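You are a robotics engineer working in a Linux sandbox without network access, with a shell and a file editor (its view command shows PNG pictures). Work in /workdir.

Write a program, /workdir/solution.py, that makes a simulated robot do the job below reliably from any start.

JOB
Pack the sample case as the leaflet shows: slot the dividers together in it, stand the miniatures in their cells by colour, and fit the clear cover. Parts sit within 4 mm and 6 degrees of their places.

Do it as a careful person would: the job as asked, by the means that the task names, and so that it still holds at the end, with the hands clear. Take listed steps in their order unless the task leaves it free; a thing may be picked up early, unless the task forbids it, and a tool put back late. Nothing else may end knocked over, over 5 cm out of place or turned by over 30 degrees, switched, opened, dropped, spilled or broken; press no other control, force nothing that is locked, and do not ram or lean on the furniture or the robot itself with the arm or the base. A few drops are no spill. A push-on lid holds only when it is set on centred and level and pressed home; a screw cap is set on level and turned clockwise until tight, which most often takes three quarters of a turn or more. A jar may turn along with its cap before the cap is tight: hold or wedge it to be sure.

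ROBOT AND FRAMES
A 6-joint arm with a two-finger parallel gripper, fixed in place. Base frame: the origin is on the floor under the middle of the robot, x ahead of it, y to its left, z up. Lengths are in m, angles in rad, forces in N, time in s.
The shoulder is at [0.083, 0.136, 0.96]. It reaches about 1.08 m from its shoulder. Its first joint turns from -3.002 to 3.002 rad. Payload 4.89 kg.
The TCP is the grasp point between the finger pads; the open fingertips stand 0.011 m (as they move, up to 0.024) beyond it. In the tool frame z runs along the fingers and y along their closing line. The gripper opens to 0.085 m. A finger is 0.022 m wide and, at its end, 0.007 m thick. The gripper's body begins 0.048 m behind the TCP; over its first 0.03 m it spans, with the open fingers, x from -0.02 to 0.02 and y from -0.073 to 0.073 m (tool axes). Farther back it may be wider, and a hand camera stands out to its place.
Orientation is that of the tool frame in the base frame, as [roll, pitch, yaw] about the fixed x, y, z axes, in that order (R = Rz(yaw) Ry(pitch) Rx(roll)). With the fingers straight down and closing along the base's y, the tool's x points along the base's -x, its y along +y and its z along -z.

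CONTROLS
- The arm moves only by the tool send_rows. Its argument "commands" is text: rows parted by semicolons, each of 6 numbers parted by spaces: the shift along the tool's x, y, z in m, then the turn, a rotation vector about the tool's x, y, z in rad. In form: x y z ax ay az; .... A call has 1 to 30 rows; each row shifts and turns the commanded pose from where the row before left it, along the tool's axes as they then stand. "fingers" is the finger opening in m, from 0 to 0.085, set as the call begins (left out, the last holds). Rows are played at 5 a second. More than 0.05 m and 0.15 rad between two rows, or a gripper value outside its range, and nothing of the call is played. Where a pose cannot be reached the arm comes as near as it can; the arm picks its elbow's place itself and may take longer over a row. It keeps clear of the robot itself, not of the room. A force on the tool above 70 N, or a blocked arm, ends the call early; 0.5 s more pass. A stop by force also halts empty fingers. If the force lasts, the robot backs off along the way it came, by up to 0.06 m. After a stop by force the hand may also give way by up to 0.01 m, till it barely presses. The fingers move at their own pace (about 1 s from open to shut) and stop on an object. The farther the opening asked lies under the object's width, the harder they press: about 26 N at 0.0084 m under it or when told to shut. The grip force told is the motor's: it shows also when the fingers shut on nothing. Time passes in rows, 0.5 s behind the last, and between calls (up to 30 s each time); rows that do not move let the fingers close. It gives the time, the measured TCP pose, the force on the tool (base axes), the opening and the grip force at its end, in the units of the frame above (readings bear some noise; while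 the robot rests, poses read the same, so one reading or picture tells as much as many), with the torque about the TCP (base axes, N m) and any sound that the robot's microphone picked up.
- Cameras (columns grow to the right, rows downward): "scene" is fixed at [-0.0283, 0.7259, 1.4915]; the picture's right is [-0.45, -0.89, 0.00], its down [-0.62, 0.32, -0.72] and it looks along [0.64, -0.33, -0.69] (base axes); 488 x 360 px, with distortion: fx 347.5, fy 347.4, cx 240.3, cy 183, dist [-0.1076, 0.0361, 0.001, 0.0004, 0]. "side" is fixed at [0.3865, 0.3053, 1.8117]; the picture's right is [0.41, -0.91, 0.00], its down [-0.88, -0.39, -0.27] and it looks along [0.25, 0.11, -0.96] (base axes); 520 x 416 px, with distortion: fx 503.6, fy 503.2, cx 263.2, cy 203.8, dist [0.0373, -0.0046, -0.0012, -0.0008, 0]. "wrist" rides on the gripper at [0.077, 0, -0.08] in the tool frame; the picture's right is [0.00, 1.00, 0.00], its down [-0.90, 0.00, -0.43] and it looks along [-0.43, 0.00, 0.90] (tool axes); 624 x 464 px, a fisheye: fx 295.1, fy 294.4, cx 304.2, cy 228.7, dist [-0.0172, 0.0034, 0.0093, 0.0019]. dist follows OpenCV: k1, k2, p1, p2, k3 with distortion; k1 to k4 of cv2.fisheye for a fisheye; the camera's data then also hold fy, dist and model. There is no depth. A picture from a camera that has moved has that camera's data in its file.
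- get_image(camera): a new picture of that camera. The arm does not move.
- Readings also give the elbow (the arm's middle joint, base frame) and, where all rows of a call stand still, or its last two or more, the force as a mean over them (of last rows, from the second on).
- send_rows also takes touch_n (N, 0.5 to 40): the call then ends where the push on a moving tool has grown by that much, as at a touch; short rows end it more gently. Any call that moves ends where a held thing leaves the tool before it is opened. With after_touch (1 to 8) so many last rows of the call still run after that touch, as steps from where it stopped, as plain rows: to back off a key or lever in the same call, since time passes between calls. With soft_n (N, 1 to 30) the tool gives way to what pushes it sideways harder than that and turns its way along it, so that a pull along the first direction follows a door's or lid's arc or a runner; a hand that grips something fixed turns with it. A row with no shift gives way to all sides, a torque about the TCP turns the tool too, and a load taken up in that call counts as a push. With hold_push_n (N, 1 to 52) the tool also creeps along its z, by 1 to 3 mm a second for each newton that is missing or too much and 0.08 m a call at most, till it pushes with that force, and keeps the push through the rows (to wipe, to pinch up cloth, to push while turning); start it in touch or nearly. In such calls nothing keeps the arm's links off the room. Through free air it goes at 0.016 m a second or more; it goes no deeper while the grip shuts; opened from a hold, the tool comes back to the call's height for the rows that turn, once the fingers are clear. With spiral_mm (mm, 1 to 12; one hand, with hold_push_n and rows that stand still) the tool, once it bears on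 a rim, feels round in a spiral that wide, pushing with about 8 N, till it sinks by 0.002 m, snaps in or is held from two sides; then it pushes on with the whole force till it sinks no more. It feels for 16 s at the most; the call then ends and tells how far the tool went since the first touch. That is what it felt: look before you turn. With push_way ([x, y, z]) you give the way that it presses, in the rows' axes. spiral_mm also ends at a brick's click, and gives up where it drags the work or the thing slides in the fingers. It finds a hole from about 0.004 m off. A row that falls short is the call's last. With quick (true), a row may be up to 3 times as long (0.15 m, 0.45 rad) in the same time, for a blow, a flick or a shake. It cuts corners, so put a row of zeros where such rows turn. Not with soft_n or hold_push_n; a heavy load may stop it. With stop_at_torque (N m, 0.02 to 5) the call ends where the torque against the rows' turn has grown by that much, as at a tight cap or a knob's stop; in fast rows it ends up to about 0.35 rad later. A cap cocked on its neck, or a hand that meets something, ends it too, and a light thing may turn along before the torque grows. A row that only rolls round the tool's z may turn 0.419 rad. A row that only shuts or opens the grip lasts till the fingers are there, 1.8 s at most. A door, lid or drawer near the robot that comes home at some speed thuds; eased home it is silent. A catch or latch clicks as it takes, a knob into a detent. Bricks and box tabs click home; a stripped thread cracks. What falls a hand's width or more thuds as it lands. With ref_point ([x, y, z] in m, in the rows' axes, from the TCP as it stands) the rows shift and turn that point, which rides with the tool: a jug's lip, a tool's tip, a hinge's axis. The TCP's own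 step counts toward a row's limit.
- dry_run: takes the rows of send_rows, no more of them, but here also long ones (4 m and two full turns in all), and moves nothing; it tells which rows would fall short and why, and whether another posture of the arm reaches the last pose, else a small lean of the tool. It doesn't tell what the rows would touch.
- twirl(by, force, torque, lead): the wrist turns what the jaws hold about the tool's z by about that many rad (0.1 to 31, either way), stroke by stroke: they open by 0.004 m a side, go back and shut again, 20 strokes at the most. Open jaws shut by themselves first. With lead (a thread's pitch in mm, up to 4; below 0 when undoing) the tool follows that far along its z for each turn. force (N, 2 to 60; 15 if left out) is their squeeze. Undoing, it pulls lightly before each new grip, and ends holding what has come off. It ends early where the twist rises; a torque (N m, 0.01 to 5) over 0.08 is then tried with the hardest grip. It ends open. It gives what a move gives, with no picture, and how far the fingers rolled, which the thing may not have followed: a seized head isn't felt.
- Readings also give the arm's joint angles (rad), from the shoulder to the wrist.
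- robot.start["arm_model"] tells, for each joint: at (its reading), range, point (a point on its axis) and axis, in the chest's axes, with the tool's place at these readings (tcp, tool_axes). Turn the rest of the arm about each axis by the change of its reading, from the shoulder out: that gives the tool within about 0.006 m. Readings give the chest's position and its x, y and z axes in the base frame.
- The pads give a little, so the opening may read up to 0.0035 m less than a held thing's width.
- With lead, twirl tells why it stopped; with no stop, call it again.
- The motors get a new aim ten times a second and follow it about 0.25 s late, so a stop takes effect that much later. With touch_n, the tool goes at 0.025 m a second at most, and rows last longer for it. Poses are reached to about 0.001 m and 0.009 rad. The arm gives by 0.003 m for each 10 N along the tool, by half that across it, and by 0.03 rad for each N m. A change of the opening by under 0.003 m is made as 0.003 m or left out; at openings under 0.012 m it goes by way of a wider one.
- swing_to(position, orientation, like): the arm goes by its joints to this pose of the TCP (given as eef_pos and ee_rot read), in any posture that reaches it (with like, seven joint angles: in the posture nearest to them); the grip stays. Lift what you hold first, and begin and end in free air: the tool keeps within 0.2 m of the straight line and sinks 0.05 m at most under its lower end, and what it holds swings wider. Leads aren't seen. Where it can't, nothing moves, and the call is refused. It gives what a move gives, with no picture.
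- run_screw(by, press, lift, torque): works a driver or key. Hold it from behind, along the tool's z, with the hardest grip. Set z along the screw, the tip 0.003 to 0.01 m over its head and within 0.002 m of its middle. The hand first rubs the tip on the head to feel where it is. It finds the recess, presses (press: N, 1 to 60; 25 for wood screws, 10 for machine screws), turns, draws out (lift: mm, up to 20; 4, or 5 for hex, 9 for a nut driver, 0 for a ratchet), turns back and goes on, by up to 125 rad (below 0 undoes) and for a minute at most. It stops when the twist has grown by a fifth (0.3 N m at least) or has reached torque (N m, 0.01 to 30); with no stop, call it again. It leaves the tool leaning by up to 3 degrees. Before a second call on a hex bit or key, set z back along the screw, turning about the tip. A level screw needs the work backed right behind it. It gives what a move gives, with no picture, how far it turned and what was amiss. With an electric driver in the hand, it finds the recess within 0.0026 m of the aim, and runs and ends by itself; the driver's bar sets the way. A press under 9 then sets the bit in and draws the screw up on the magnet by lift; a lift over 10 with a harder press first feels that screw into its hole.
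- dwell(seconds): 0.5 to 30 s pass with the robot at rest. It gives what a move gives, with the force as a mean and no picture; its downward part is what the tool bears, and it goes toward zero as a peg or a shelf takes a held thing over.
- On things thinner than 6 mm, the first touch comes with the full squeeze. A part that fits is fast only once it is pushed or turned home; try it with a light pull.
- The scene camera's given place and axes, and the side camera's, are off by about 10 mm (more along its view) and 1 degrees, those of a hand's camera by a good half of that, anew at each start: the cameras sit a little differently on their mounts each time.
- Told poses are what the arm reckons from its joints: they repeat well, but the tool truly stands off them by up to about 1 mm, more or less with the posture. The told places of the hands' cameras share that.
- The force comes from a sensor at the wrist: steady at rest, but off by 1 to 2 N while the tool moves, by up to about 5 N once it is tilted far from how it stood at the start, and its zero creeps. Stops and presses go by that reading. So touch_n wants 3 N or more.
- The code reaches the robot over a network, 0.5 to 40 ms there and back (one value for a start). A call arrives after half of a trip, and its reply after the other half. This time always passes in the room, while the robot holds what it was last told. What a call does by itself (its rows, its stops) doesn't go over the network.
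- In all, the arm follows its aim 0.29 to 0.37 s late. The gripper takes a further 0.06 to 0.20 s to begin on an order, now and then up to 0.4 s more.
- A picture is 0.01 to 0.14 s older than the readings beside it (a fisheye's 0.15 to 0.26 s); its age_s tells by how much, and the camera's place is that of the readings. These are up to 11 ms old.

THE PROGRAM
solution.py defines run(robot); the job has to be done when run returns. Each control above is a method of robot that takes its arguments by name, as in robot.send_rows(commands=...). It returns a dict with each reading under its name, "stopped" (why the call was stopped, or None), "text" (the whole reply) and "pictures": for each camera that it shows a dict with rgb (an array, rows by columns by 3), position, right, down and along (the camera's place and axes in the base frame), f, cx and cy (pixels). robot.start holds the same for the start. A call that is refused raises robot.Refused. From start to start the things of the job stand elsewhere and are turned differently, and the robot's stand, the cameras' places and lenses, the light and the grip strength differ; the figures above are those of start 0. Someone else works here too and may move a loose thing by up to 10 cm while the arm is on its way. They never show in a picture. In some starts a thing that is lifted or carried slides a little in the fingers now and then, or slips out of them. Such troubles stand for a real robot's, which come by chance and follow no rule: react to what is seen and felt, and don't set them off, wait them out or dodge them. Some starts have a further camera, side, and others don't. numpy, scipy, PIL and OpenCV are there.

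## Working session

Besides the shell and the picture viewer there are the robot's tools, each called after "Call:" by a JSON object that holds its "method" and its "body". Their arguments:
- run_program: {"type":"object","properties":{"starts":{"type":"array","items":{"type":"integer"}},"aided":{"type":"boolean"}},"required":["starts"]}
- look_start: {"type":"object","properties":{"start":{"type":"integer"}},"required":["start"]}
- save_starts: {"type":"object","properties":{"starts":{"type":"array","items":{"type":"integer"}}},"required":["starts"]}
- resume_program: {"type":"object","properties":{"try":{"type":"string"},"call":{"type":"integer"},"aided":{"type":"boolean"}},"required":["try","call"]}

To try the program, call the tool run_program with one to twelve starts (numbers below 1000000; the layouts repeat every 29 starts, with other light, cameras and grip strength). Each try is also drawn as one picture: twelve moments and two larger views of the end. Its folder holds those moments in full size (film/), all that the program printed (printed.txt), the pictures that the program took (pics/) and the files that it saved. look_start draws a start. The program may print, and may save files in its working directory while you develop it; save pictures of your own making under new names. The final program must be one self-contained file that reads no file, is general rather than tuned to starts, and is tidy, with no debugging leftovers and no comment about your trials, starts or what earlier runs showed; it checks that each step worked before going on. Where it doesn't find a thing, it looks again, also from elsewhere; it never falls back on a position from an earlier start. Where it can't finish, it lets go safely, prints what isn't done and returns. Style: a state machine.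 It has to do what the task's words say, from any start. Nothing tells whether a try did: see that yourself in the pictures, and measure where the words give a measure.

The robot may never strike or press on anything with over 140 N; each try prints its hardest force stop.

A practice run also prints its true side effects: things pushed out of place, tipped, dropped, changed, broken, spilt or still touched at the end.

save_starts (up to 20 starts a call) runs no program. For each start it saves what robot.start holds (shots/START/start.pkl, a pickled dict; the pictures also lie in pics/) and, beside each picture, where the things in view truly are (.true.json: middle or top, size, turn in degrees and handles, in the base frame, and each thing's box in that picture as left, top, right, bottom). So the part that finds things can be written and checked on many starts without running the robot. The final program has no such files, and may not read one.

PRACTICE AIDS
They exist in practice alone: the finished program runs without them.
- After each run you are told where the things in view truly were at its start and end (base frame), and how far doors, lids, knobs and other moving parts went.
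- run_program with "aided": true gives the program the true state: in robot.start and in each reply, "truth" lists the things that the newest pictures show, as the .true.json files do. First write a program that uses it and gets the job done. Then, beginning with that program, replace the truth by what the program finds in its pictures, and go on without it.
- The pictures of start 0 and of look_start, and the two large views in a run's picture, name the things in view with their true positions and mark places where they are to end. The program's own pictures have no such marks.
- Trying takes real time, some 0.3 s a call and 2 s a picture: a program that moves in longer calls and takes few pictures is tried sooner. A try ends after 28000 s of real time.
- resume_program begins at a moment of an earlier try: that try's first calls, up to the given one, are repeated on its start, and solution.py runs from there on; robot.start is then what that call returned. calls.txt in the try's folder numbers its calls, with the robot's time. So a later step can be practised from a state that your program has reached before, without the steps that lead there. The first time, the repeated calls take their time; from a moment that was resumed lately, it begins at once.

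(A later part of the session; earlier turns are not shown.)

Call:
{"method": "run_program", "body": {"starts": [22,15], "aided": true}}

```text
start 22: the program ran to its end; ended at 234 s after 159 calls; force stops 0; side effects: short divider is still touched; picture: runs/008_start22/film.png
truly, at the start (base frame, m): sample case middle [0.577, 0.393, 0.767], turned -137.0 degrees; long divider middle [0.795, 0.309, 0.768], turned -45.0 degrees; long divider middle [0.82, 0.325, 0.768], turned -45.0 degrees; short divider middle [0.735, 0.24, 0.768], turned -45.0 degrees; short divider middle [0.757, 0.262, 0.768], turned -45.0 degrees; short divider middle [0.778, 0.283, 0.768], turned -45.0 degrees; red miniature middle [0.34, 0.639, 0.789], turned -49.0 degrees; red miniature middle [0.187, 0.681, 0.789], turned -131.0 degrees; red miniature middle [0.429, 0.525, 0.789], turned -48.0 degrees; blue miniature middle [0.217, 0.598, 0.789], turned 14.0 degrees; blue miniature middle [0.317, 0.438, 0.789], turned -21.0 degrees; blue miniature middle [0.364, 0.574, 0.789], turned 150.0 degrees; green miniature middle [0.381, 0.71, 0.789], turned -130.0 degrees; green miniature middle [0.496, 0.632, 0.789], turned -150.0 degrees; green miniature middle [0.412, 0.355, 0.789], turned 160.0 degrees; white miniature middle [0.421, 0.832, 0.789], turned -164.0 degrees
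truly, at the end (base frame, m): sample case middle [0.579, 0.39, 0.767], turned -138.0 degrees; long divider middle [0.565, 0.406, 0.77], turned 42.0 degrees; long divider middle [0.594, 0.373, 0.77], turned 42.0 degrees; short divider middle [0.579, 0.39, 0.77], turned -47.0 degrees; short divider middle [0.612, 0.419, 0.77], turned -48.0 degrees; short divider middle [0.406, 0.294, 1.057], turned 41.0 degrees; red miniature middle [0.34, 0.639, 0.789], turned -49.0 degrees; red miniature middle [0.187, 0.681, 0.789], turned -131.0 degrees; red miniature middle [0.429, 0.525, 0.789], turned -48.0 degrees; blue miniature middle [0.217, 0.598, 0.789], turned 14.0 degrees; blue miniature middle [0.317, 0.438, 0.789], turned -21.0 degrees; blue miniature middle [0.364, 0.574, 0.789], turned 150.0 degrees; green miniature middle [0.381, 0.71, 0.789], turned -130.0 degrees; green miniature middle [0.496, 0.632, 0.789], turned -150.0 degrees; green miniature middle [0.412, 0.355, 0.789], turned 160.0 degrees; white miniature middle [0.421, 0.832, 0.789], turned -164.0 degrees
Cannot finish: too many tries to bring the short divider to the case
Not in place: short divider, red miniature, red miniature, red miniature, blue miniature, blue miniature, blue miniature, green miniature, green miniature, green miniature, white miniature, white miniature, white miniature, cover
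calls 159 pics 24 real 140 repeats {'carry4': 7, 'slot_in4': 6}

start 15: the program ran to its end; ended at 185 s after 88 calls; force stops 0; side effects: none; picture: runs/008_start15/film.png
truly, at the start (base frame, m): sample case middle [0.648, 0.486, 0.767], turned -44.0 degrees; long divider middle [0.905, 0.41, 0.768], turned -45.0 degrees; long divider middle [0.926, 0.431, 0.768], turned -45.0 degrees; short divider middle [0.841, 0.346, 0.768], turned -45.0 degrees; short divider middle [0.863, 0.368, 0.768], turned -45.0 degrees; short divider middle [0.884, 0.389, 0.768], turned -45.0 degrees; red miniature middle [0.447, 0.859, 0.789], turned 71.0 degrees; red miniature middle [0.352, 0.738, 0.789], turned 44.0 degrees; red miniature middle [0.493, 0.568, 0.789], turned 93.0 degrees; blue miniature middle [0.22, 0.723, 0.789], turned -120.0 degrees; blue miniature middle [0.316, 0.662, 0.789], turned 180.0 degrees; blue miniature middle [0.53, 0.781, 0.789], turned -31.0 degrees; green miniature middle [0.264, 0.793, 0.789], turned -147.0 degrees; green miniature middle [0.632, 0.691, 0.789], turned 95.0 degrees; green miniature middle [0.535, 0.705, 0.789], turned -130.0 degrees; white miniature middle [0.479, 0.952, 0.789], turned 132.0 degrees
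truly, at the end (base frame, m): sample case middle [0.649, 0.485, 0.767], turned -44.0 degrees; long divider middle [0.634, 0.469, 0.77], turned -44.0 degrees; long divider middle [0.926, 0.431, 0.768], turned -45.0 degrees; short divider middle [0.841, 0.346, 0.768], turned -45.0 degrees; short divider middle [0.863, 0.368, 0.768], turned -45.0 degrees; short divider middle [0.884, 0.389, 0.768], turned -45.0 degrees; red miniature middle [0.447, 0.859, 0.789], turned 71.0 degrees; red miniature middle [0.352, 0.738, 0.789], turned 44.0 degrees; red miniature middle [0.493, 0.568, 0.789], turned 93.0 degrees; blue miniature middle [0.22, 0.723, 0.789], turned -120.0 degrees; blue miniature middle [0.316, 0.662, 0.789], turned 180.0 degrees; blue miniature middle [0.53, 0.781, 0.789], turned -31.0 degrees; green miniature middle [0.264, 0.793, 0.789], turned -147.0 degrees; green miniature middle [0.632, 0.691, 0.789], turned 95.0 degrees; green miniature middle [0.535, 0.705, 0.789], turned -130.0 degrees; white miniature middle [0.479, 0.952, 0.789], turned 132.0 degrees
Cannot finish: too many tries to find everything
Not in place: long divider, short divider, short divider, short divider, red miniature, red miniature, red miniature, blue miniature, blue miniature, blue miniature, green miniature, green miniature, green miniature, white miniature, white miniature, white miniature, cover
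calls 88 pics 35 real 108 repeats {'survey1': 6, 'take_stock1': 5, 'read_rack1': 5, 'choose1': 5}
```

```bash
cd /workdir; wc -l dev/p*.py; head -c 9000 runs/008_start22/notes.txt | cut -c1-170
```

```text
  195 dev/p1_arm.py
  320 dev/p2_eye.py
  165 dev/p3_find.py
  128 dev/p4_plan.py
  366 dev/p5_job.py
 1174 total
STATE survey None None
  #1 t3 10 {'fingers': 0.085} [ 711.6  206.2 1081.9] F [0.34 0.05 0.  ] w85.1 
  PIC 1
  #3 t6 12 {'fingers': 0.085} [ 580.   443.4 1083.1] F [-0.34  0.08 -0.3 ] w85.1 
  PIC 2
  #5 t9 12 {'fingers': 0.085} [ 366.3  610.7 1082.9] F [-0.02  0.24 -0.14] w85.1 
  PIC 3
STATE calibrate None None
  #7 t13 15 {'fingers': 0.085} [557.5 418.5 894.8] F [-0.22 -0.03 -0.23] w85.1 
  PIC 4
  #9 t17 17 {'fingers': 0.085} [610.1 413.9 895. ] F [ 0.02 -0.27 -0.58] w85.1 
  PIC 5
  #11 t19 9 {'fingers': 0.085} [540.7 356.3 908.7] F [0.72 0.46 0.76] w85.1 
  PIC 6
  #13 t22 12 {'fingers': 0.085} [646.4 444.5 893.6] F [-0.39  0.03  0.18] w85.1 
  PIC 7
  #15 t27 19 {'fingers': 0.085} [606.  362.  895.5] F [-0.11 -0.06 -0.36] w85.1 
  PIC 8
    fit case 0.96 978 [-2.6  4.6  0.2  0.   0.  42. ] sp [0.07 0.05]
STATE take_stock None None
    fit case 0.77 341 [-0.3  0.4  0.   0.   0.  -0.4] sp [0.15 0.17]
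    fit cover 0.88 951 [ 0.1 -0.8  0.   0.   0.   6.8] sp [0.14 0.12]
    minis [('r', (-143.6, 86.1)), ('g', (-161.3, -83.6)), ('g', (-76.2, 193.2))] 11
STATE read_rack None None
  #17 t34 15 {'fingers': 0.085} [795.8 290.3 899.8] F [-0.22 -0.23 -0.14] w85.1 
  PIC 9
    fit long 0.94 100 [-0.8 -0.9  0.   0.   0.  -2.3] sp [0.71 0.11]
    fit long 0.95 105 [ 0.3 -0.4  0.   0.   0.  -2.6] sp [0.56 0.1 ]
    fit short 0.98 89 [-1.1  0.6  0.   0.   0.  -2.5] sp [0.73 0.09]
    fit short 0.97 91 [-0.4 -0.4  0.   0.   0.  -2.3] sp [0.71 0.09]
    fit short 0.97 93 [-0.8  0.5  0.   0.   0.   5.4] sp [0.65 0.09]
STATE choose None None
STATE approach 0 long
  #19 t39 16 {'fingers': 0.016} [795.  307.7 840.3] F [-0.1  -0.01  0.17] w15.6 
  PIC 10
    fit long 0.97 115 [ -0.8   0.3   0.    0.    0.  -19.8] sp [0.27 0.08]
STATE take 0 long
  #21 t40 1  [793.9 307.6 825.4] F [0.2 0.  0.7] w15.6 
  #22 t42 8 {'touch_n': 5.0} [793.9 308.4 790.2] F [0.3 0.1 0.2] w15.6 
  #23 t43 1 {'fingers': 0.0} [794.1 308.6 790.4] F [0.44 0.22 0.58] w2.8 
  #24 t44 3  [794.5 307.8 810. ] F [ 0.1 -0.5 -0.6] w2.8 
STATE carry 0 long
  #25 t49 20  [562.8 407.5 853.9] F [ 0.03  0.21 -0.36] w2.8 
  PIC 11
    fit case 1.00 180 [ 0.7 -0.1  0.   0.   0.   0.3] sp [0.07 0.1 ]
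    fit long 0.94 89 [ 0.1  0.3  0.  -0.   0.  -4.1] sp [0.16 0.21]
STATE slot_in 0 long
  #27 t50 1  [562.3 407.7 846.7] F [-0.8  0.   0.3] w2.8 
  #28 t52 5 {'touch_n': 5.0} [562.2 407.7 838.7] F [-0.5 -0.1  0.1] w2.8 
  #29 t53 3  [564.1 409.6 839. ] F [-0.8 -0.6  0.3] w2.8 
  #30 t54 3 {'touch_n': 5.0} [563.1 409.2 834.4] F [-0.5 -1.6  0. ] w2.8 
  #31 t55 1  [563.2 409.2 834.5] F [-0.8 -1.5  0.3] w2.8 
  #32 t57 8 {'touch_n': 6.0} [563.1 409.2 795.1] F [ 0.  -0.1  0.3] w2.8 
  #33 t58 5 {'touch_n': 6.0} [563.1 409.2 795. ] F [-0.1 -0.3  0.8] w2.8 stopped in row 4: the force on the tool changed by as much as was aske
    ease_down -> 2.6 mm
  #34 t59 1  [562.2 408.1 795.2] F [1.  2.  0.3] w2.8 
  #35 t60 1 {'touch_n': 6.0} [562.2 408.  795.3] F [0.  0.5 0.4] w3.2 
  #36 t61 5 {'touch_n': 6.0} [562.1 408.  795.1] F [-0.1 -0.4  0.9] w2.8 stopped in row 3: the force on the tool changed by as much as was aske
    ease_down -> 2.7 mm
  #37 t62 1  [563.1 408.7 795.5] F [-1.4 -0.9  1.7] w2.8 
  #38 t63 1 {'touch_n': 6.0} [563.5 409.2 795.6] F [-2.5 -2.1  1.4] w2.8 
  #39 t64 5 {'touch_n': 6.0} [563.5 409.1 795.4] F [-0.7 -0.5  1. ] w2.8 stopped in row 4: the force on the tool changed by as much as was aske
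    ease_down -> 3.0 mm
  #40 t65 1  [563.5 409.2 795.4] F [-0.6  0.5  0. ] w2.8 
  #41 t66 1 {'touch_n': 6.0} [563.2 408.4 795.4] F [-0.9  1.  -0.3] w2.8 
  #42 t67 5 {'touch_n': 6.0} [563.5 408.7 795.3] F [-0.7  0.6  0.3] w3.2 stopped in row 3: the force on the tool changed by as much as was aske
    ease_down -> 2.9 mm
  #43 t68 1  [562.5 408.7 795.2] F [ 0.1  0.  -0.2] w2.8 
  #44 t68 1 {'touch_n': 6.0} [562.8 409.5 795.1] F [ 1.1 -0.1 -0.1] w3.2 
  #45 t70 5 {'touch_n': 6.0} [562.6 409.3 794.9] F [ 0.2 -0.1  0.6] w2.8 stopped in row 4: the force on the tool changed by as much as was aske
    ease_down -> 2.5 mm
  #46 t71 1 {'fingers': 0.016} [562.6 409.3 794.9] F [ 0.37 -0.03  0.03] w16.1 
  #47 t72 5  [562.5 409.3 844.9] F [ 0.1  -0.37  0.02] w16.1 
STATE press_divider 0 long
  #48 t74 4 {'fingers': 0.0} [545.8 394.6 861. ] F [ 0.01 -0.36 -0.08] w0.0 
  #49 t76 9 {'touch_n': 8.0} [545.9 394.7 818.8] F [-0.1 -0.2  1. ] w0.0 
  #50 t78 5 {'touch_n': 8.0} [546.7 394.6 815.5] F [ 0.3 -0.1  1. ] w0.0 stopped in row 5: the force on the tool changed by as much as was aske
    ease_down -> -0.6 mm
  #51 t79 2  [545.9 394.5 865.3] F [0.4 0.1 0. ] w0.0 
STATE choose 0 long
STATE approach 1 long
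  #52 t84 19 {'fingers': 0.016} [821.3 323.2 839.8] F [0.37 0.2  0.  ] w16.1 
  PIC 12
    fit long 0.97 116 [-0.8  0.6  0.   0.   0.   6.8] sp [0.27 0.08]
STATE take 1 long
  #54 t84 1  [820.5 324.6 825.3] F [0.1 0.  0. ] w16.1 
  #55 t87 8 {'touch_n': 5.0} [820.2 324.7 789.7] F [ 0.4 -0.1  0.8] w16.1 
  #56 t88 1 {'fingers': 0.0} [820.2 324.7 789.8] F [ 0.39 -0.02  1.  ] w2.8 
  #57 t89 3  [819.9 324.4 809.6] F [-0.3 -0.1 -0.7] w2.8 
STATE carry 1 long
  #58 t94 20  [591.9 376.8 853.3] F [ 0.17  0.01 -0.29] w2.8 
  PIC 13
    fit case 0.80 181 [ 0.   1.2  0.   0.   0.  -2.8] sp [0.07 0.09]
    fit long 0.93 90 [ 0.5  0.3  0.  -0.  -0.  -4.9] sp [0.17 0.21]
STATE slot_in 1 long
  #60 t95 1  [592.9 376.1 845.8] F [0.4 0.4 0.4] w2.8 
  #61 t96 5 {'touch_n': 5.0} [593.2 376.3 837.4] F [-0.1  0.6  0.1] w2.8 
  #62 t98 3  [591.  374.5 837.9] F [1.7 2.1 0.4] w2.8 
  #63 t99 3 {'touch_n': 5.0} [592.  375.6 833.3] F [1.4 1.6 0.4] w2.8 
  #64 t100 1  [592.  375.5 833.4] F [1.1 1.4 0.2] w2.8 
  #65 t102 8 {'touch_n': 6.0} [591.9 375.8 794.8] F [0.7 0.  0.2] w2.8 
  #66 t104 5 {'touch_n': 6.0} [592.1 375.7 792. ] F [ 0.7 -0.1  0.5] w2.8 stopped in row 5: the force on the tool changed by as much as was aske
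    ease_down -> 0.2 mm
  #67 t105 1 {'fingers': 0.016} [592.  375.6 791.9] F [ 0.02 -0.21  0.54] w16.1 
  #68 t106 5  [592.2 375.6 841.8] F [-0.18 -0.48 -0.05] w16.1 
STATE press_divider 1 long
  #69 t108 4 {'fingers': 0.0} [575.5 360.1 860.9] F [ 0.2  -0.24 -0.09] w0.0 
  #70 t110 9 {'touch_n': 8.0} [575.1 359.9 818.5] F [0.5 0.2 0.7] w0.0 
  #71 t112 5 {'touch_n': 8.0} [575.3 359.9 815.8] F [0.2 0.1 1.4] w0.0 stopped in row 5: the force on the tool changed by as much as was aske
    ease_down -> -0.3 mm
  #72 t113 2  [574.9 359.7 865.2] F [-0.2  0.2  0.1] w0.0 
STATE choose 1 long
STATE approach 2 short
  #73 t117 17 {'fingers': 0.016} [734.7 240.1 840.3] F [0.05 0.27 0.43] w16.1 
  PIC 14
    fit short 0.95 95 [-0.1  0.   0.   0.   0.  -0.2] sp [0.33 0.07]
STATE take 2 short
  #75 t118 1  [734.9 240.3 825.4] F [0.3 0.2 0.4] w16.1 
  #76 t120 8 {'touch_n': 5.0} [734.7 239.9 789.7] F [0.7 0.  0.8] w16.1 
  #77 t122 1 {'fingers': 0.0} [734.7 240.  789.8] F [ 0.59 -0.09  0.79] w2.8 
  #78 t123 3  [734.7 240.3 809.7] F [ 0.5 -0.2 -0.5] w2.8 
STATE carry 2 short
  #79 t126 13  [577.  391.2 852.7] F [0.37 0.15 0.29] w2.8 
  PIC 15
    fit case 0.91 185 [-0.8  1.2  0.   0.   0.  -1. ] sp [0.14 0.09]
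    fit short 0.94 34 [-0.1  0.2 -0.   0.   0.  -1.5] sp [0.17 0.35]
STATE slot_in 2 short
  #81 t127 1  [578.9 390.3 845.4] F [ 0.  -0.5  0.2] w2.8 
  #82 t128 4 {'touch_n': 5.0} [578.7 390.3 837.6] F [-0.1  0.3  0.6] w2.8 
  #83 t130 4  [580.8 388.4 837.9] F [-2.1  1.4  0.9] w2.8 
  #84 t131 3 {'touch_n': 5.0} [580.  389.9 833.9] F [-1.1  1.5 -0.1] w2.8 
  #85 t132 1  [580.  389.9 833.9] F [-0.5  1.6  0.2] w2.8 
  #86 t134 8 {'touch_n': 6.0} [579.3 389.7 810.4] F [-0.5 -0.7  0.2] w2.8 stopped in row 7: the force on the tool changed by as much as was aske
    ease_down -> 18.6 mm
  #87 t134 1  [579.5 389.8 810.6] F [-0.3 -0.3  0.5] w2.8 
  #88 t136 4 {'touch_n': 6.0} [579.3 390.6 794.8] F [ 0.1 -0.4  0.4] w2.8 
  #89 t138 5 {'touch_n': 6.0} [579.3 390.6 791.7] F [0.1 0.6 0.5] w2.8 stopped in row 5: the force on the tool changed by as much as was aske
    ease_down -> -0.1 mm
  #90 t139 1 {'fingers': 0.016} [579.3 390.6 791.7] F [0.04 0.48 0.76] w16.1 
  #91 t140 5  [579.1 390.5 841.4] F [-0.09 -0.59 -0.2 ] w16.1 
STATE press_divider 2 short
  #92 t142 4 {'fingers': 0.0} [578.2 390.5 861.5] F [-0.09  0.46  0.2 ] w0.0 
  #93 t144 9 {'touch_n': 8.0} [578.  390.6 818.6] F [ 0.  -0.2  0.8] w0.0 
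  #94 t146 5 {'touch_n': 8.0} [578.5 391.  815.5] F [-0.2 -0.1  1.8] w0.0 stopped in row 5: the force on the tool changed by as much as was aske
    ease_down -> -0.6 mm
  #95 t147 2  [578.6 390.4 866. ] F [ 0.6 -0.2 -0.2] w0.0 
STATE choose 2 short
STATE approach 3 short
  #96 t150 11 {'fingers': 0.016} [756.3 261.1 839.4] F [ 0.66  0.12 -0.04] w16.1 
  PIC 16
    fit short 0.96 95 [ 0.2  0.2  0.   0.   0.  -1.5] sp [0.45 0.08]
STATE take 3 short
  #98 t151 1  [756.3 261.7 824.9] F [-0.2  0.1  1. ] w16.1 
  #99 t153 7 {'touch_n': 5.0} [755.8 261.9 789.4] F [ 0.  -0.1  0.8] w16.1 
  #100 t154 1 {'fingers': 0.0} [755.8 261.9 789.4] F [-0.04 -0.44  0.67] w2.8 
  #101 t155 3  [755.8 261.8 809.2] F [ 0.  -0.4 -0.2] w2.8 
STATE carry 3 sho
```

```bash
cd /workdir; awk '/STATE carry 4/{f=1} f' runs/008_start22/notes.txt | head -48 | cut -c1-170; echo; head -95 runs/008_start15/notes.txt | tail -75 | cut -c1-170
```

```text
STATE carry 4 short
  #123 t190 14  [547.1 359.8 853.3] F [0.1  0.16 0.01] w2.8 
  PIC 19
    fit case 0.93 179 [-0.3  1.7  0.   0.   0.  -2.4] sp [0.11 0.09]
    fit short 0.86 35 [-0.   0.   0.   0.  -0.   0.9] sp [5.   0.37]
STATE slot_in 4 short
  #125 t190 1  [548.4 358.1 845.7] F [-0.2  0.1  0.4] w2.8 
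  #126 t192 4 {'touch_n': 5.0} [548.3 357.8 842.4] F [0.1 0.2 0.5] w2.8 stopped in row 4: the force on the tool changed by as much as was aske
  #127 t193 3  [548.4 357.9 854.2] F [ 0.4  1.1 -0.3] w2.8 
STATE carry 4 short
  #128 t195 8  [548.5 359.3 853.9] F [ 0.21  0.17 -0.34] w2.8 
  PIC 20
    fit case 0.92 180 [ 0.6 -0.5  0.   0.   0.   0.4] sp [0.1 0.1]
    fit short 0.89 35 [ 0.  -0.   0.   0.  -0.   0.4] sp [5.   0.36]
STATE slot_in 4 short
  #130 t196 1  [546.7 359.7 846.1] F [ 0.5 -0.2  0.5] w2.8 
  #131 t198 4 {'touch_n': 5.0} [546.9 360.1 838.5] F [-0.4 -0.2  0.1] w2.8 
  #132 t199 3  [545.  361.2 838.6] F [-0.4  0.1  0.3] w2.8 
  #133 t200 3 {'touch_n': 5.0} [545.8 360.7 836.9] F [0.  0.4 1.8] w2.8 stopped in row 3: the force on the tool changed by as much as was aske
  #134 t201 3  [545.4 360.6 848.9] F [ 0.6 -0.1 -0.8] w2.8 
STATE carry 4 short
  #135 t204 8  [546.7 359.  852.8] F [ 0.42  0.07 -0.07] w2.8 
  PIC 21
    fit case 0.92 178 [-0.4  0.1  0.   0.   0.   2. ] sp [0.1 0.1]
    fit short 0.89 35 [ 0.   0.1  0.  -0.   0.  -2.5] sp [5.   0.39]
STATE slot_in 4 short
  #137 t204 1  [547.9 359.  846.5] F [0.3 0.  0.5] w2.8 
  #138 t206 5 {'touch_n': 5.0} [547.6 357.6 842.5] F [0.4 0.1 0. ] w2.8 stopped in row 4: the force on the tool changed by as much as was aske
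  #139 t207 3  [547.9 358.1 854.4] F [-0.6  0.3 -0.7] w2.8 
STATE carry 4 short
  #140 t209 8  [548.6 359.7 854.3] F [ 0.34 -0.04  0.22] w2.8 
  PIC 22
    fit case 0.93 180 [ 0.2 -0.3  0.   0.   0.  -1.8] sp [0.1  0.09]
    fit short 0.89 35 [ 0.  -0.   0.  -0.  -0.   0.4] sp [5.   0.36]
STATE slot_in 4 short
  #142 t210 1  [547.1 359.9 846. ] F [0.7 0.7 0.7] w2.8 
  #143 t212 4 {'touch_n': 5.0} [547.2 360.2 838.9] F [-0.1  0.9  0. ] w2.8 
  #144 t213 3  [544.2 362.8 837.8] F [0.7 0.4 0.6] w2.8 
  #145 t214 4 {'touch_n': 5.0} [546.  360.9 837. ] F [0.7 0.6 1.6] w2.8 stopped in row 4: the force on the tool changed by as much as was aske
  #146 t215 3  [545.3 361.3 848.6] F [ 0.3  0.2 -0.5] w2.8 
STATE carry 4 short
  #147 t218 8  [547.2 359.5 852.8] F [ 0.33 -0.14 -0.27] w2.8 
  PIC 23
    fit case 0.92 179 [-0.1  0.1  0.   0.   0.   0.8] sp [0.1 0.1]
    fit short 0.89 35 [ 0.  -0.  -0.  -0.   0.   0.6] sp [5.   0.39]
STATE slot_in 4 short
  #149 t219 1  [547.5 359.  846.2] F [-0.5  0.   0. ] w2.8 
  #150 t220 4 {'touch_n': 5.0} [548.  359.1 842.1] F [-0.8  0.2  0.9] w2.8 stopped in row 4: the force on the tool changed by as much as was aske

    fit case 0.65 288 [ 0.9  0.4  0.   0.   0.  -0. ] sp [0.25 0.19]
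    fit case 0.71 235 [-0.8  1.1  0.   0.   0.  13.5] sp [0.25 0.19]
    fit cover 0.73 610 [  0.3  -1.4   0.    0.    0.  -15.1] sp [0.15 0.13]
    minis [('g', (-23.6, 81.2)), ('r', (-65.6, -56.3)), ('g', (72.5, 66.4))] 11
STATE read_rack None None
  #17 t36 17 {'fingers': 0.085} [841.7 370.6 900.1] F [0.58 0.39 0.41] w85.3 
  PIC 9
    fit long 0.98 46 [ 0.4 -1.5  0.   0.   0.   2.8] sp [1.02 0.3 ]
    fit short 0.99 80 [ 0.3 -1.1  0.   0.   0.  -5. ] sp [0.71 0.19]
    fit short 1.00 84 [0.2 0.6 0.  0.  0.  6.8] sp [0.57 0.14]
    fit short 0.70 87 [ 0.2 -1.4  0.   0.   0.  -7.2] sp [0.55 0.13]
STATE choose None None
STATE approach 0 long
  #19 t43 22 {'fingers': 0.016} [903.2 411.6 839.6] F [-1.76 -0.43 -1.83] w15.7 
  PIC 10
    fit long 0.95 96 [ 0.5  0.4  0.   0.   0.  17.6] sp [0.46 0.14]
STATE take 0 long
  #21 t44 1  [902.1 412.5 824.7] F [-2.2 -0.5 -1.6] w15.7 
  #22 t46 7 {'touch_n': 5.0} [902.  412.3 789.4] F [-1.5 -0.5 -1.9] w15.7 
  #23 t47 1 {'fingers': 0.0} [902.1 412.3 789.4] F [-1.88 -0.41 -1.55] w2.9 
  #24 t49 3  [902.  412.4 809.6] F [-2.1  0.1 -1.4] w2.9 
STATE carry 0 long
  #25 t52 15  [630.3 470.9 852.5] F [-1.84 -0.18 -2.21] w2.9 
  PIC 11
    fit case 1.00 149 [-1.1  0.7  0.   0.   0.   2.6] sp [0.09 0.11]
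    fit long 0.94 86 [ 0.   0.5  0.  -0.  -0.   1.1] sp [0.24 0.18]
STATE slot_in 0 long
  #27 t53 1  [630.2 472.8 846.5] F [-2.1 -0.6 -1.7] w2.9 
  #28 t55 5 {'touch_n': 5.0} [630.3 472.9 837.6] F [-1.4 -0.6 -1.8] w2.9 
  #29 t56 3  [632.3 470.6 837.7] F [-3.8  1.6 -1. ] w2.9 
  #30 t57 3 {'touch_n': 5.0} [631.6 471.5 833.5] F [-3.1  0.9 -1.4] w2.9 
  #31 t58 1  [631.6 471.4 833.3] F [-3.3  0.8 -1.3] w2.9 
  #32 t60 8 {'touch_n': 6.0} [631.6 471.7 793.6] F [-2.  -0.3 -1.4] w2.9 
  #33 t62 5 {'touch_n': 6.0} [631.7 471.6 791.5] F [-2.6 -0.9 -0.9] w2.9 stopped in row 5: the force on the tool changed by as much as was aske
    ease_down -> 0.1 mm
  #34 t63 1 {'fingers': 0.016} [631.7 471.6 791.5] F [-1.9  -0.76 -1.33] w15.9 
  #35 t65 5  [631.6 471.7 840.7] F [-2.   -0.55 -1.61] w15.9 
STATE press_divider 0 long
  #36 t71 28 {'fingers': 0.0} [649.8 453.2 861.7] F [ 0.05 -0.18 -0.26] w0.0 
  #37 t74 9 {'touch_n': 8.0} [650.  453.6 819.5] F [ 0.2 -0.3 -0.1] w0.0 
  #38 t75 5 {'touch_n': 8.0} [650.1 453.4 815.8] F [-0.9 -1.   5.9] w0.0 
    ease_down -> -0.9 mm
  #39 t76 2  [649.  453.4 863.3] F [ 0.2  0.  -0.5] w0.0 
STATE choose 0 long
STATE survey 1 long
  #40 t80 15 {'fingers': 0.085} [ 769.7  384.4 1083.8] F [-0.09  0.    0.57] w84.7 
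  PIC 12
  #42 t83 13 {'fingers': 0.085} [ 564.8  629.8 1083.2] F [-0.16  0.09  0.47] w84.7 
  PIC 13
  #44 t86 13 {'fingers': 0.085} [ 280.5  776.3 1082.8] F [-0.1  -0.12 -0.04] w84.7 
  PIC 14
STATE take_stock 1 long
    fit case 0.78 282 [0.3 0.7 0.  0.  0.  0.1] sp [0.27 0.2 ]
    fit cover 0.83 608 [ -1.3  -0.5   0.    0.    0.  -11.6] sp [0.17 0.14]
    minis [('g', (-23.5, 82.0)), ('r', (-65.8, -55.6)), ('g', (72.3, 66.9))] 12
STATE read_rack 1 long
  #46 t94 24 {'fingers': 0.085} [840.5 370.4 900.7] F [0.64 0.23 0.05] w84.7 
  PIC 15
    fit short 0.96 80 [1.3 0.4 0.  0.  0.  4.3] sp [0.62 0.17]
    fit short 0.98 84 [  1.3  -0.7   0.    0.    0.  -11.6] sp [0.58 0.16]
    fit short 0.66 87 [ 0.2 -1.8  0.   0.   0.  -6.3] sp [0.55 0.13]
STATE choose 1 long
STATE survey 1 long
  #48 t98 12 {'fingers': 0.085} [ 818.9  273.  1083.1] F [0.67 0.07 0.11] w84.7 
  PIC 16
  #50 t102 15 {'fingers': 0.085} [ 669.   529.  1083.1] F [ 0.4  -0.15 -0.13] w84.7 
  PIC 17
  #52 t105 14 {'fingers': 0.085} [ 443.5  709.  1083.3] F [ 0.36  0.01 -0.32] w84.7 
  PIC 18
  #54 t108 14 {'fingers': 0.085} [ 200.3  793.9 1083.3] F [-0.08  0.15 -0.84] w84.7 
  PIC 19
STATE take_stock 1 long
    fit case 0.87 363 [ 0.3 -0.8  0.   0.   0.   0.5] sp [0.19 0.17]
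    fit cover 0.82 911 [ -1.    0.4   0.    0.    0.  -14.2] sp [0.13 0.12]
    minis [('g', (-24.7, 80.2)), ('r', (-65.4, -56.8)), ('g', (72.5, 67.2))] 12
```

```bash
cd /workdir/dev; wc -l *.py; cat mk.sh; cat p1_arm.py
```

```text
   27 data.py
   53 devtail.py
   64 fit0.py
   40 geo.py
   14 mont.py
  195 p1_arm.py
  320 p2_eye.py
  165 p3_find.py
  128 p4_plan.py
  366 p5_job.py
    5 sh.py
   14 t1.py
   21 t2.py
   28 t3.py
    9 t4.py
   42 t5.py
   22 t6.py
   17 t7.py
   21 t8.py
   15 tab.py
   19 v1.py
    9 v2.py
   35 x_data.py
   56 x_div.py
   27 xlib.py
 1712 total
#!/bin/sh
cd /workdir/dev; if [ "$1" = final ]; then cat p1_arm.py p2_eye.py p3_find.py p4_plan.py p5_job.py > ../solution.py; else cat p1_arm.py p2_eye.py p3_find.py p4_plan.py p5_job.py devtail.py > ../solution.py; fi; cd /workdir/tmp; python3 -c "exec(open('../solution.py').read())" && wc -l ../solution.py
import collections
import itertools
import math
from dataclasses import dataclass

import cv2
import numpy as np
from scipy.ndimage import gaussian_filter1d, maximum_filter1d
from scipy.spatial.transform import Rotation

MM = 0.001
DEG = math.pi / 180
UP = np.array([0.0, 0.0, 1.0])


# ---------------------------------------------------------------- geometry

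def unit(v):
    return v / np.linalg.norm(v, axis=-1, keepdims=True)


def wrap(angle, period=2 * math.pi):
    return (angle + period / 2) % period - period / 2


def heading(angle):
    return np.array([math.cos(angle), math.sin(angle), 0.0])


def bearing(v):
    return math.atan2(v[1], v[0])


def turn(rotvec):
    return cv2.Rodrigues(np.asarray(rotvec, float))[0]


def turn_of(matrix):
    return Rotation.from_matrix(matrix).as_rotvec()


class Pose:
    """A rigid placement: position p and axes R (as columns)."""

    def __init__(self, p=(0, 0, 0), R=None):
        self.p = np.array(p, float)
        self.R = np.eye(3) if R is None else np.array(R, float)

    @staticmethod
    def level(p, yaw):
        return Pose(p, turn(yaw * UP))

    @property
    def yaw(self):
        return bearing(self.R[:, 0])

    def __matmul__(self, other):
        return Pose(self(other.p), self.R @ other.R)

    def __call__(self, points):
        return np.asarray(points, float) @ self.R.T + self.p

    def inverse(self):
        return Pose(-self.p @ self.R, self.R.T)

    def shifted(self, by):
        return Pose(self.p + by, self.R)

    def raised(self, by):
        return self.shifted(by * UP)

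    def at_height(self, z):
        return self.raised(z - self.p[2])

    def nudged(self, twist):
        """The pose after a shift and a turn in its own axes."""
        return self @ Pose(twist[:3], turn(twist[3:]))

    def to(self, other):
        """The shift and turn in its own axes that lead to another pose."""
        step = self.inverse() @ other
        return np.r_[step.p, turn_of(step.R)]


def hand_axes(facing, lean=0.0):
    """Tool axes with the fingers down and the camera looking along `facing`; `lean` swings the tips that way."""
    ahead, left = heading(facing), heading(facing + math.pi / 2)
    return turn(-lean * left) @ np.column_stack([-ahead, left, -UP])


# ---------------------------------------------------------------- the arm

SHOULDER = np.array([0.06, 0.0, 0.96])
WRIST_OFFSET, WRIST_LINK, HAND_LENGTH = 0.133, 0.100, 0.242
STRETCH = 0.811
ROLL_LIMIT = 165 * DEG
CAMERA_ON_HAND = np.array([0.077, 0.0, -0.080])
ROW_SHIFT, ROW_TURN, ROWS_PER_CALL = 0.045, 0.14, 30


def posture(pose):
    """Shoulder-to-wrist distance, first joint and last joint that a tool pose needs."""
    z = pose.R[:, 2]
    wrist = pose.p - HAND_LENGTH * z - SHOULDER
    swing = bearing(wrist) - math.asin(min(1.0, WRIST_OFFSET / math.hypot(*wrist[:2])))
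    across = heading(swing + math.pi / 2)
    link = unit(np.cross(z, across))
    stretch = np.linalg.norm(wrist - WRIST_LINK * link - WRIST_OFFSET * across)
    roll = math.atan2(-pose.R[:, 0] @ np.cross(z, link), -pose.R[:, 0] @ link)
    return stretch, swing, roll


def reachable(*poses, spare=0.0):
    needs = [posture(pose) for pose in poses]
    return all(0.25 < stretch < STRETCH - spare and abs(roll) < ROLL_LIMIT for stretch, _, roll in needs)


def drawn_in(pose):
    """The pose moved towards the shoulder as far as the arm's length demands."""
    inward = -heading(bearing(pose.p - SHOULDER))
    for _ in range(20):
        excess = posture(pose)[0] - STRETCH - 0.002
        if excess < 0:
            break
        pose = pose.shifted(inward * (excess + 0.0005))
    return pose


def blend(start, goal):
    """A function from 0..1 to the poses of a straight move that keeps the last joint in range."""
    ends = []
    for pose in (start, goal):
        z = pose.R[:, 2]
        axis = np.cross(-UP, z)
        tilt = axis * math.acos(np.clip(-z[2], -1, 1)) / max(np.linalg.norm(axis), 1e-9)
        facing = bearing(-turn(-tilt) @ pose.R[:, 0])
        _, swing, roll = posture(pose)
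        ends.append(np.r_[pose.p, turn(-facing * UP) @ tilt, swing - roll + wrap(facing - swing + roll)])

    def between(share):
        v = ends[0] + share * (ends[1] - ends[0])
        return Pose(v[:3], turn(v[6] * UP) @ turn(v[3:6]) @ hand_axes(0.0))

    return between, abs(ends[1][6] - ends[0][6]) + np.linalg.norm(ends[1][3:6] - ends[0][3:6])


class Arm:
    """Moves the tool in base coordinates and keeps the newest readings."""

    def __init__(self, robot):
        self.robot = robot
        self.note(robot.start)
        self.aim = self.pose

    def note(self, reply):
        self.pose = Pose(reply["eef_pos"], Rotation.from_euler("xyz", reply["ee_rot"]).as_matrix())
        self.force = np.array(reply.get("mean force", reply["ft_force"]), float)
        self.width = reply["gripper_width"]
        self.stopped = reply["stopped"]

    def play(self, poses, **options):
        """Sends the poses as rows; True if the tool came to the last of them."""
        for first in range(0, len(poses), ROWS_PER_CALL):
            batch = poses[first:first + ROWS_PER_CALL]
            rows = [before.to(after) for before, after in zip([self.aim] + batch, batch)]
            self.note(self.robot.send_rows(commands=";".join(" ".join("%.6f" % v for v in row) for row in rows),
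                                           **options))
            miss = batch[-1].to(self.pose)
            gap = np.linalg.norm(miss[:3]) + 0.1 * np.linalg.norm(miss[3:])
            if self.stopped or gap > 12 * MM:
                self.aim = self.pose
                return False
            self.aim = batch[-1].nudged(miss * (1.0 if gap > 2.5 * MM else 0.3))
        return True

    def move(self, *goals, step=ROW_SHIFT, rest=0, **options):
        """Straight moves through the goals, with `rest` still rows at the end."""
        poses, start = [], self.aim
        for goal in goals:
            between, angle = blend(start, goal)
            count = math.ceil(max(np.linalg.norm(goal.p - start.p) / step, angle / ROW_TURN, 1e-6))
            for count in range(count, 4 * count):
                leg = [drawn_in(between((i + 1) / count)) for i in range(count)]
                if all(np.linalg.norm(a.p - b.p) < 0.049 for a, b in zip([start] + leg, leg)):
                    break
            poses += leg
            start = leg[-1]
        return self.play(poses + [start] * rest, **options)

    def feel(self, goal, newtons=5.0, step=5 * MM):
        """A slow move that ends at a touch; True if it touched."""
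        return not self.move(goal, step=step, touch_n=newtons)

    def fingers(self, opening):
        self.play([self.aim], fingers=opening)
```

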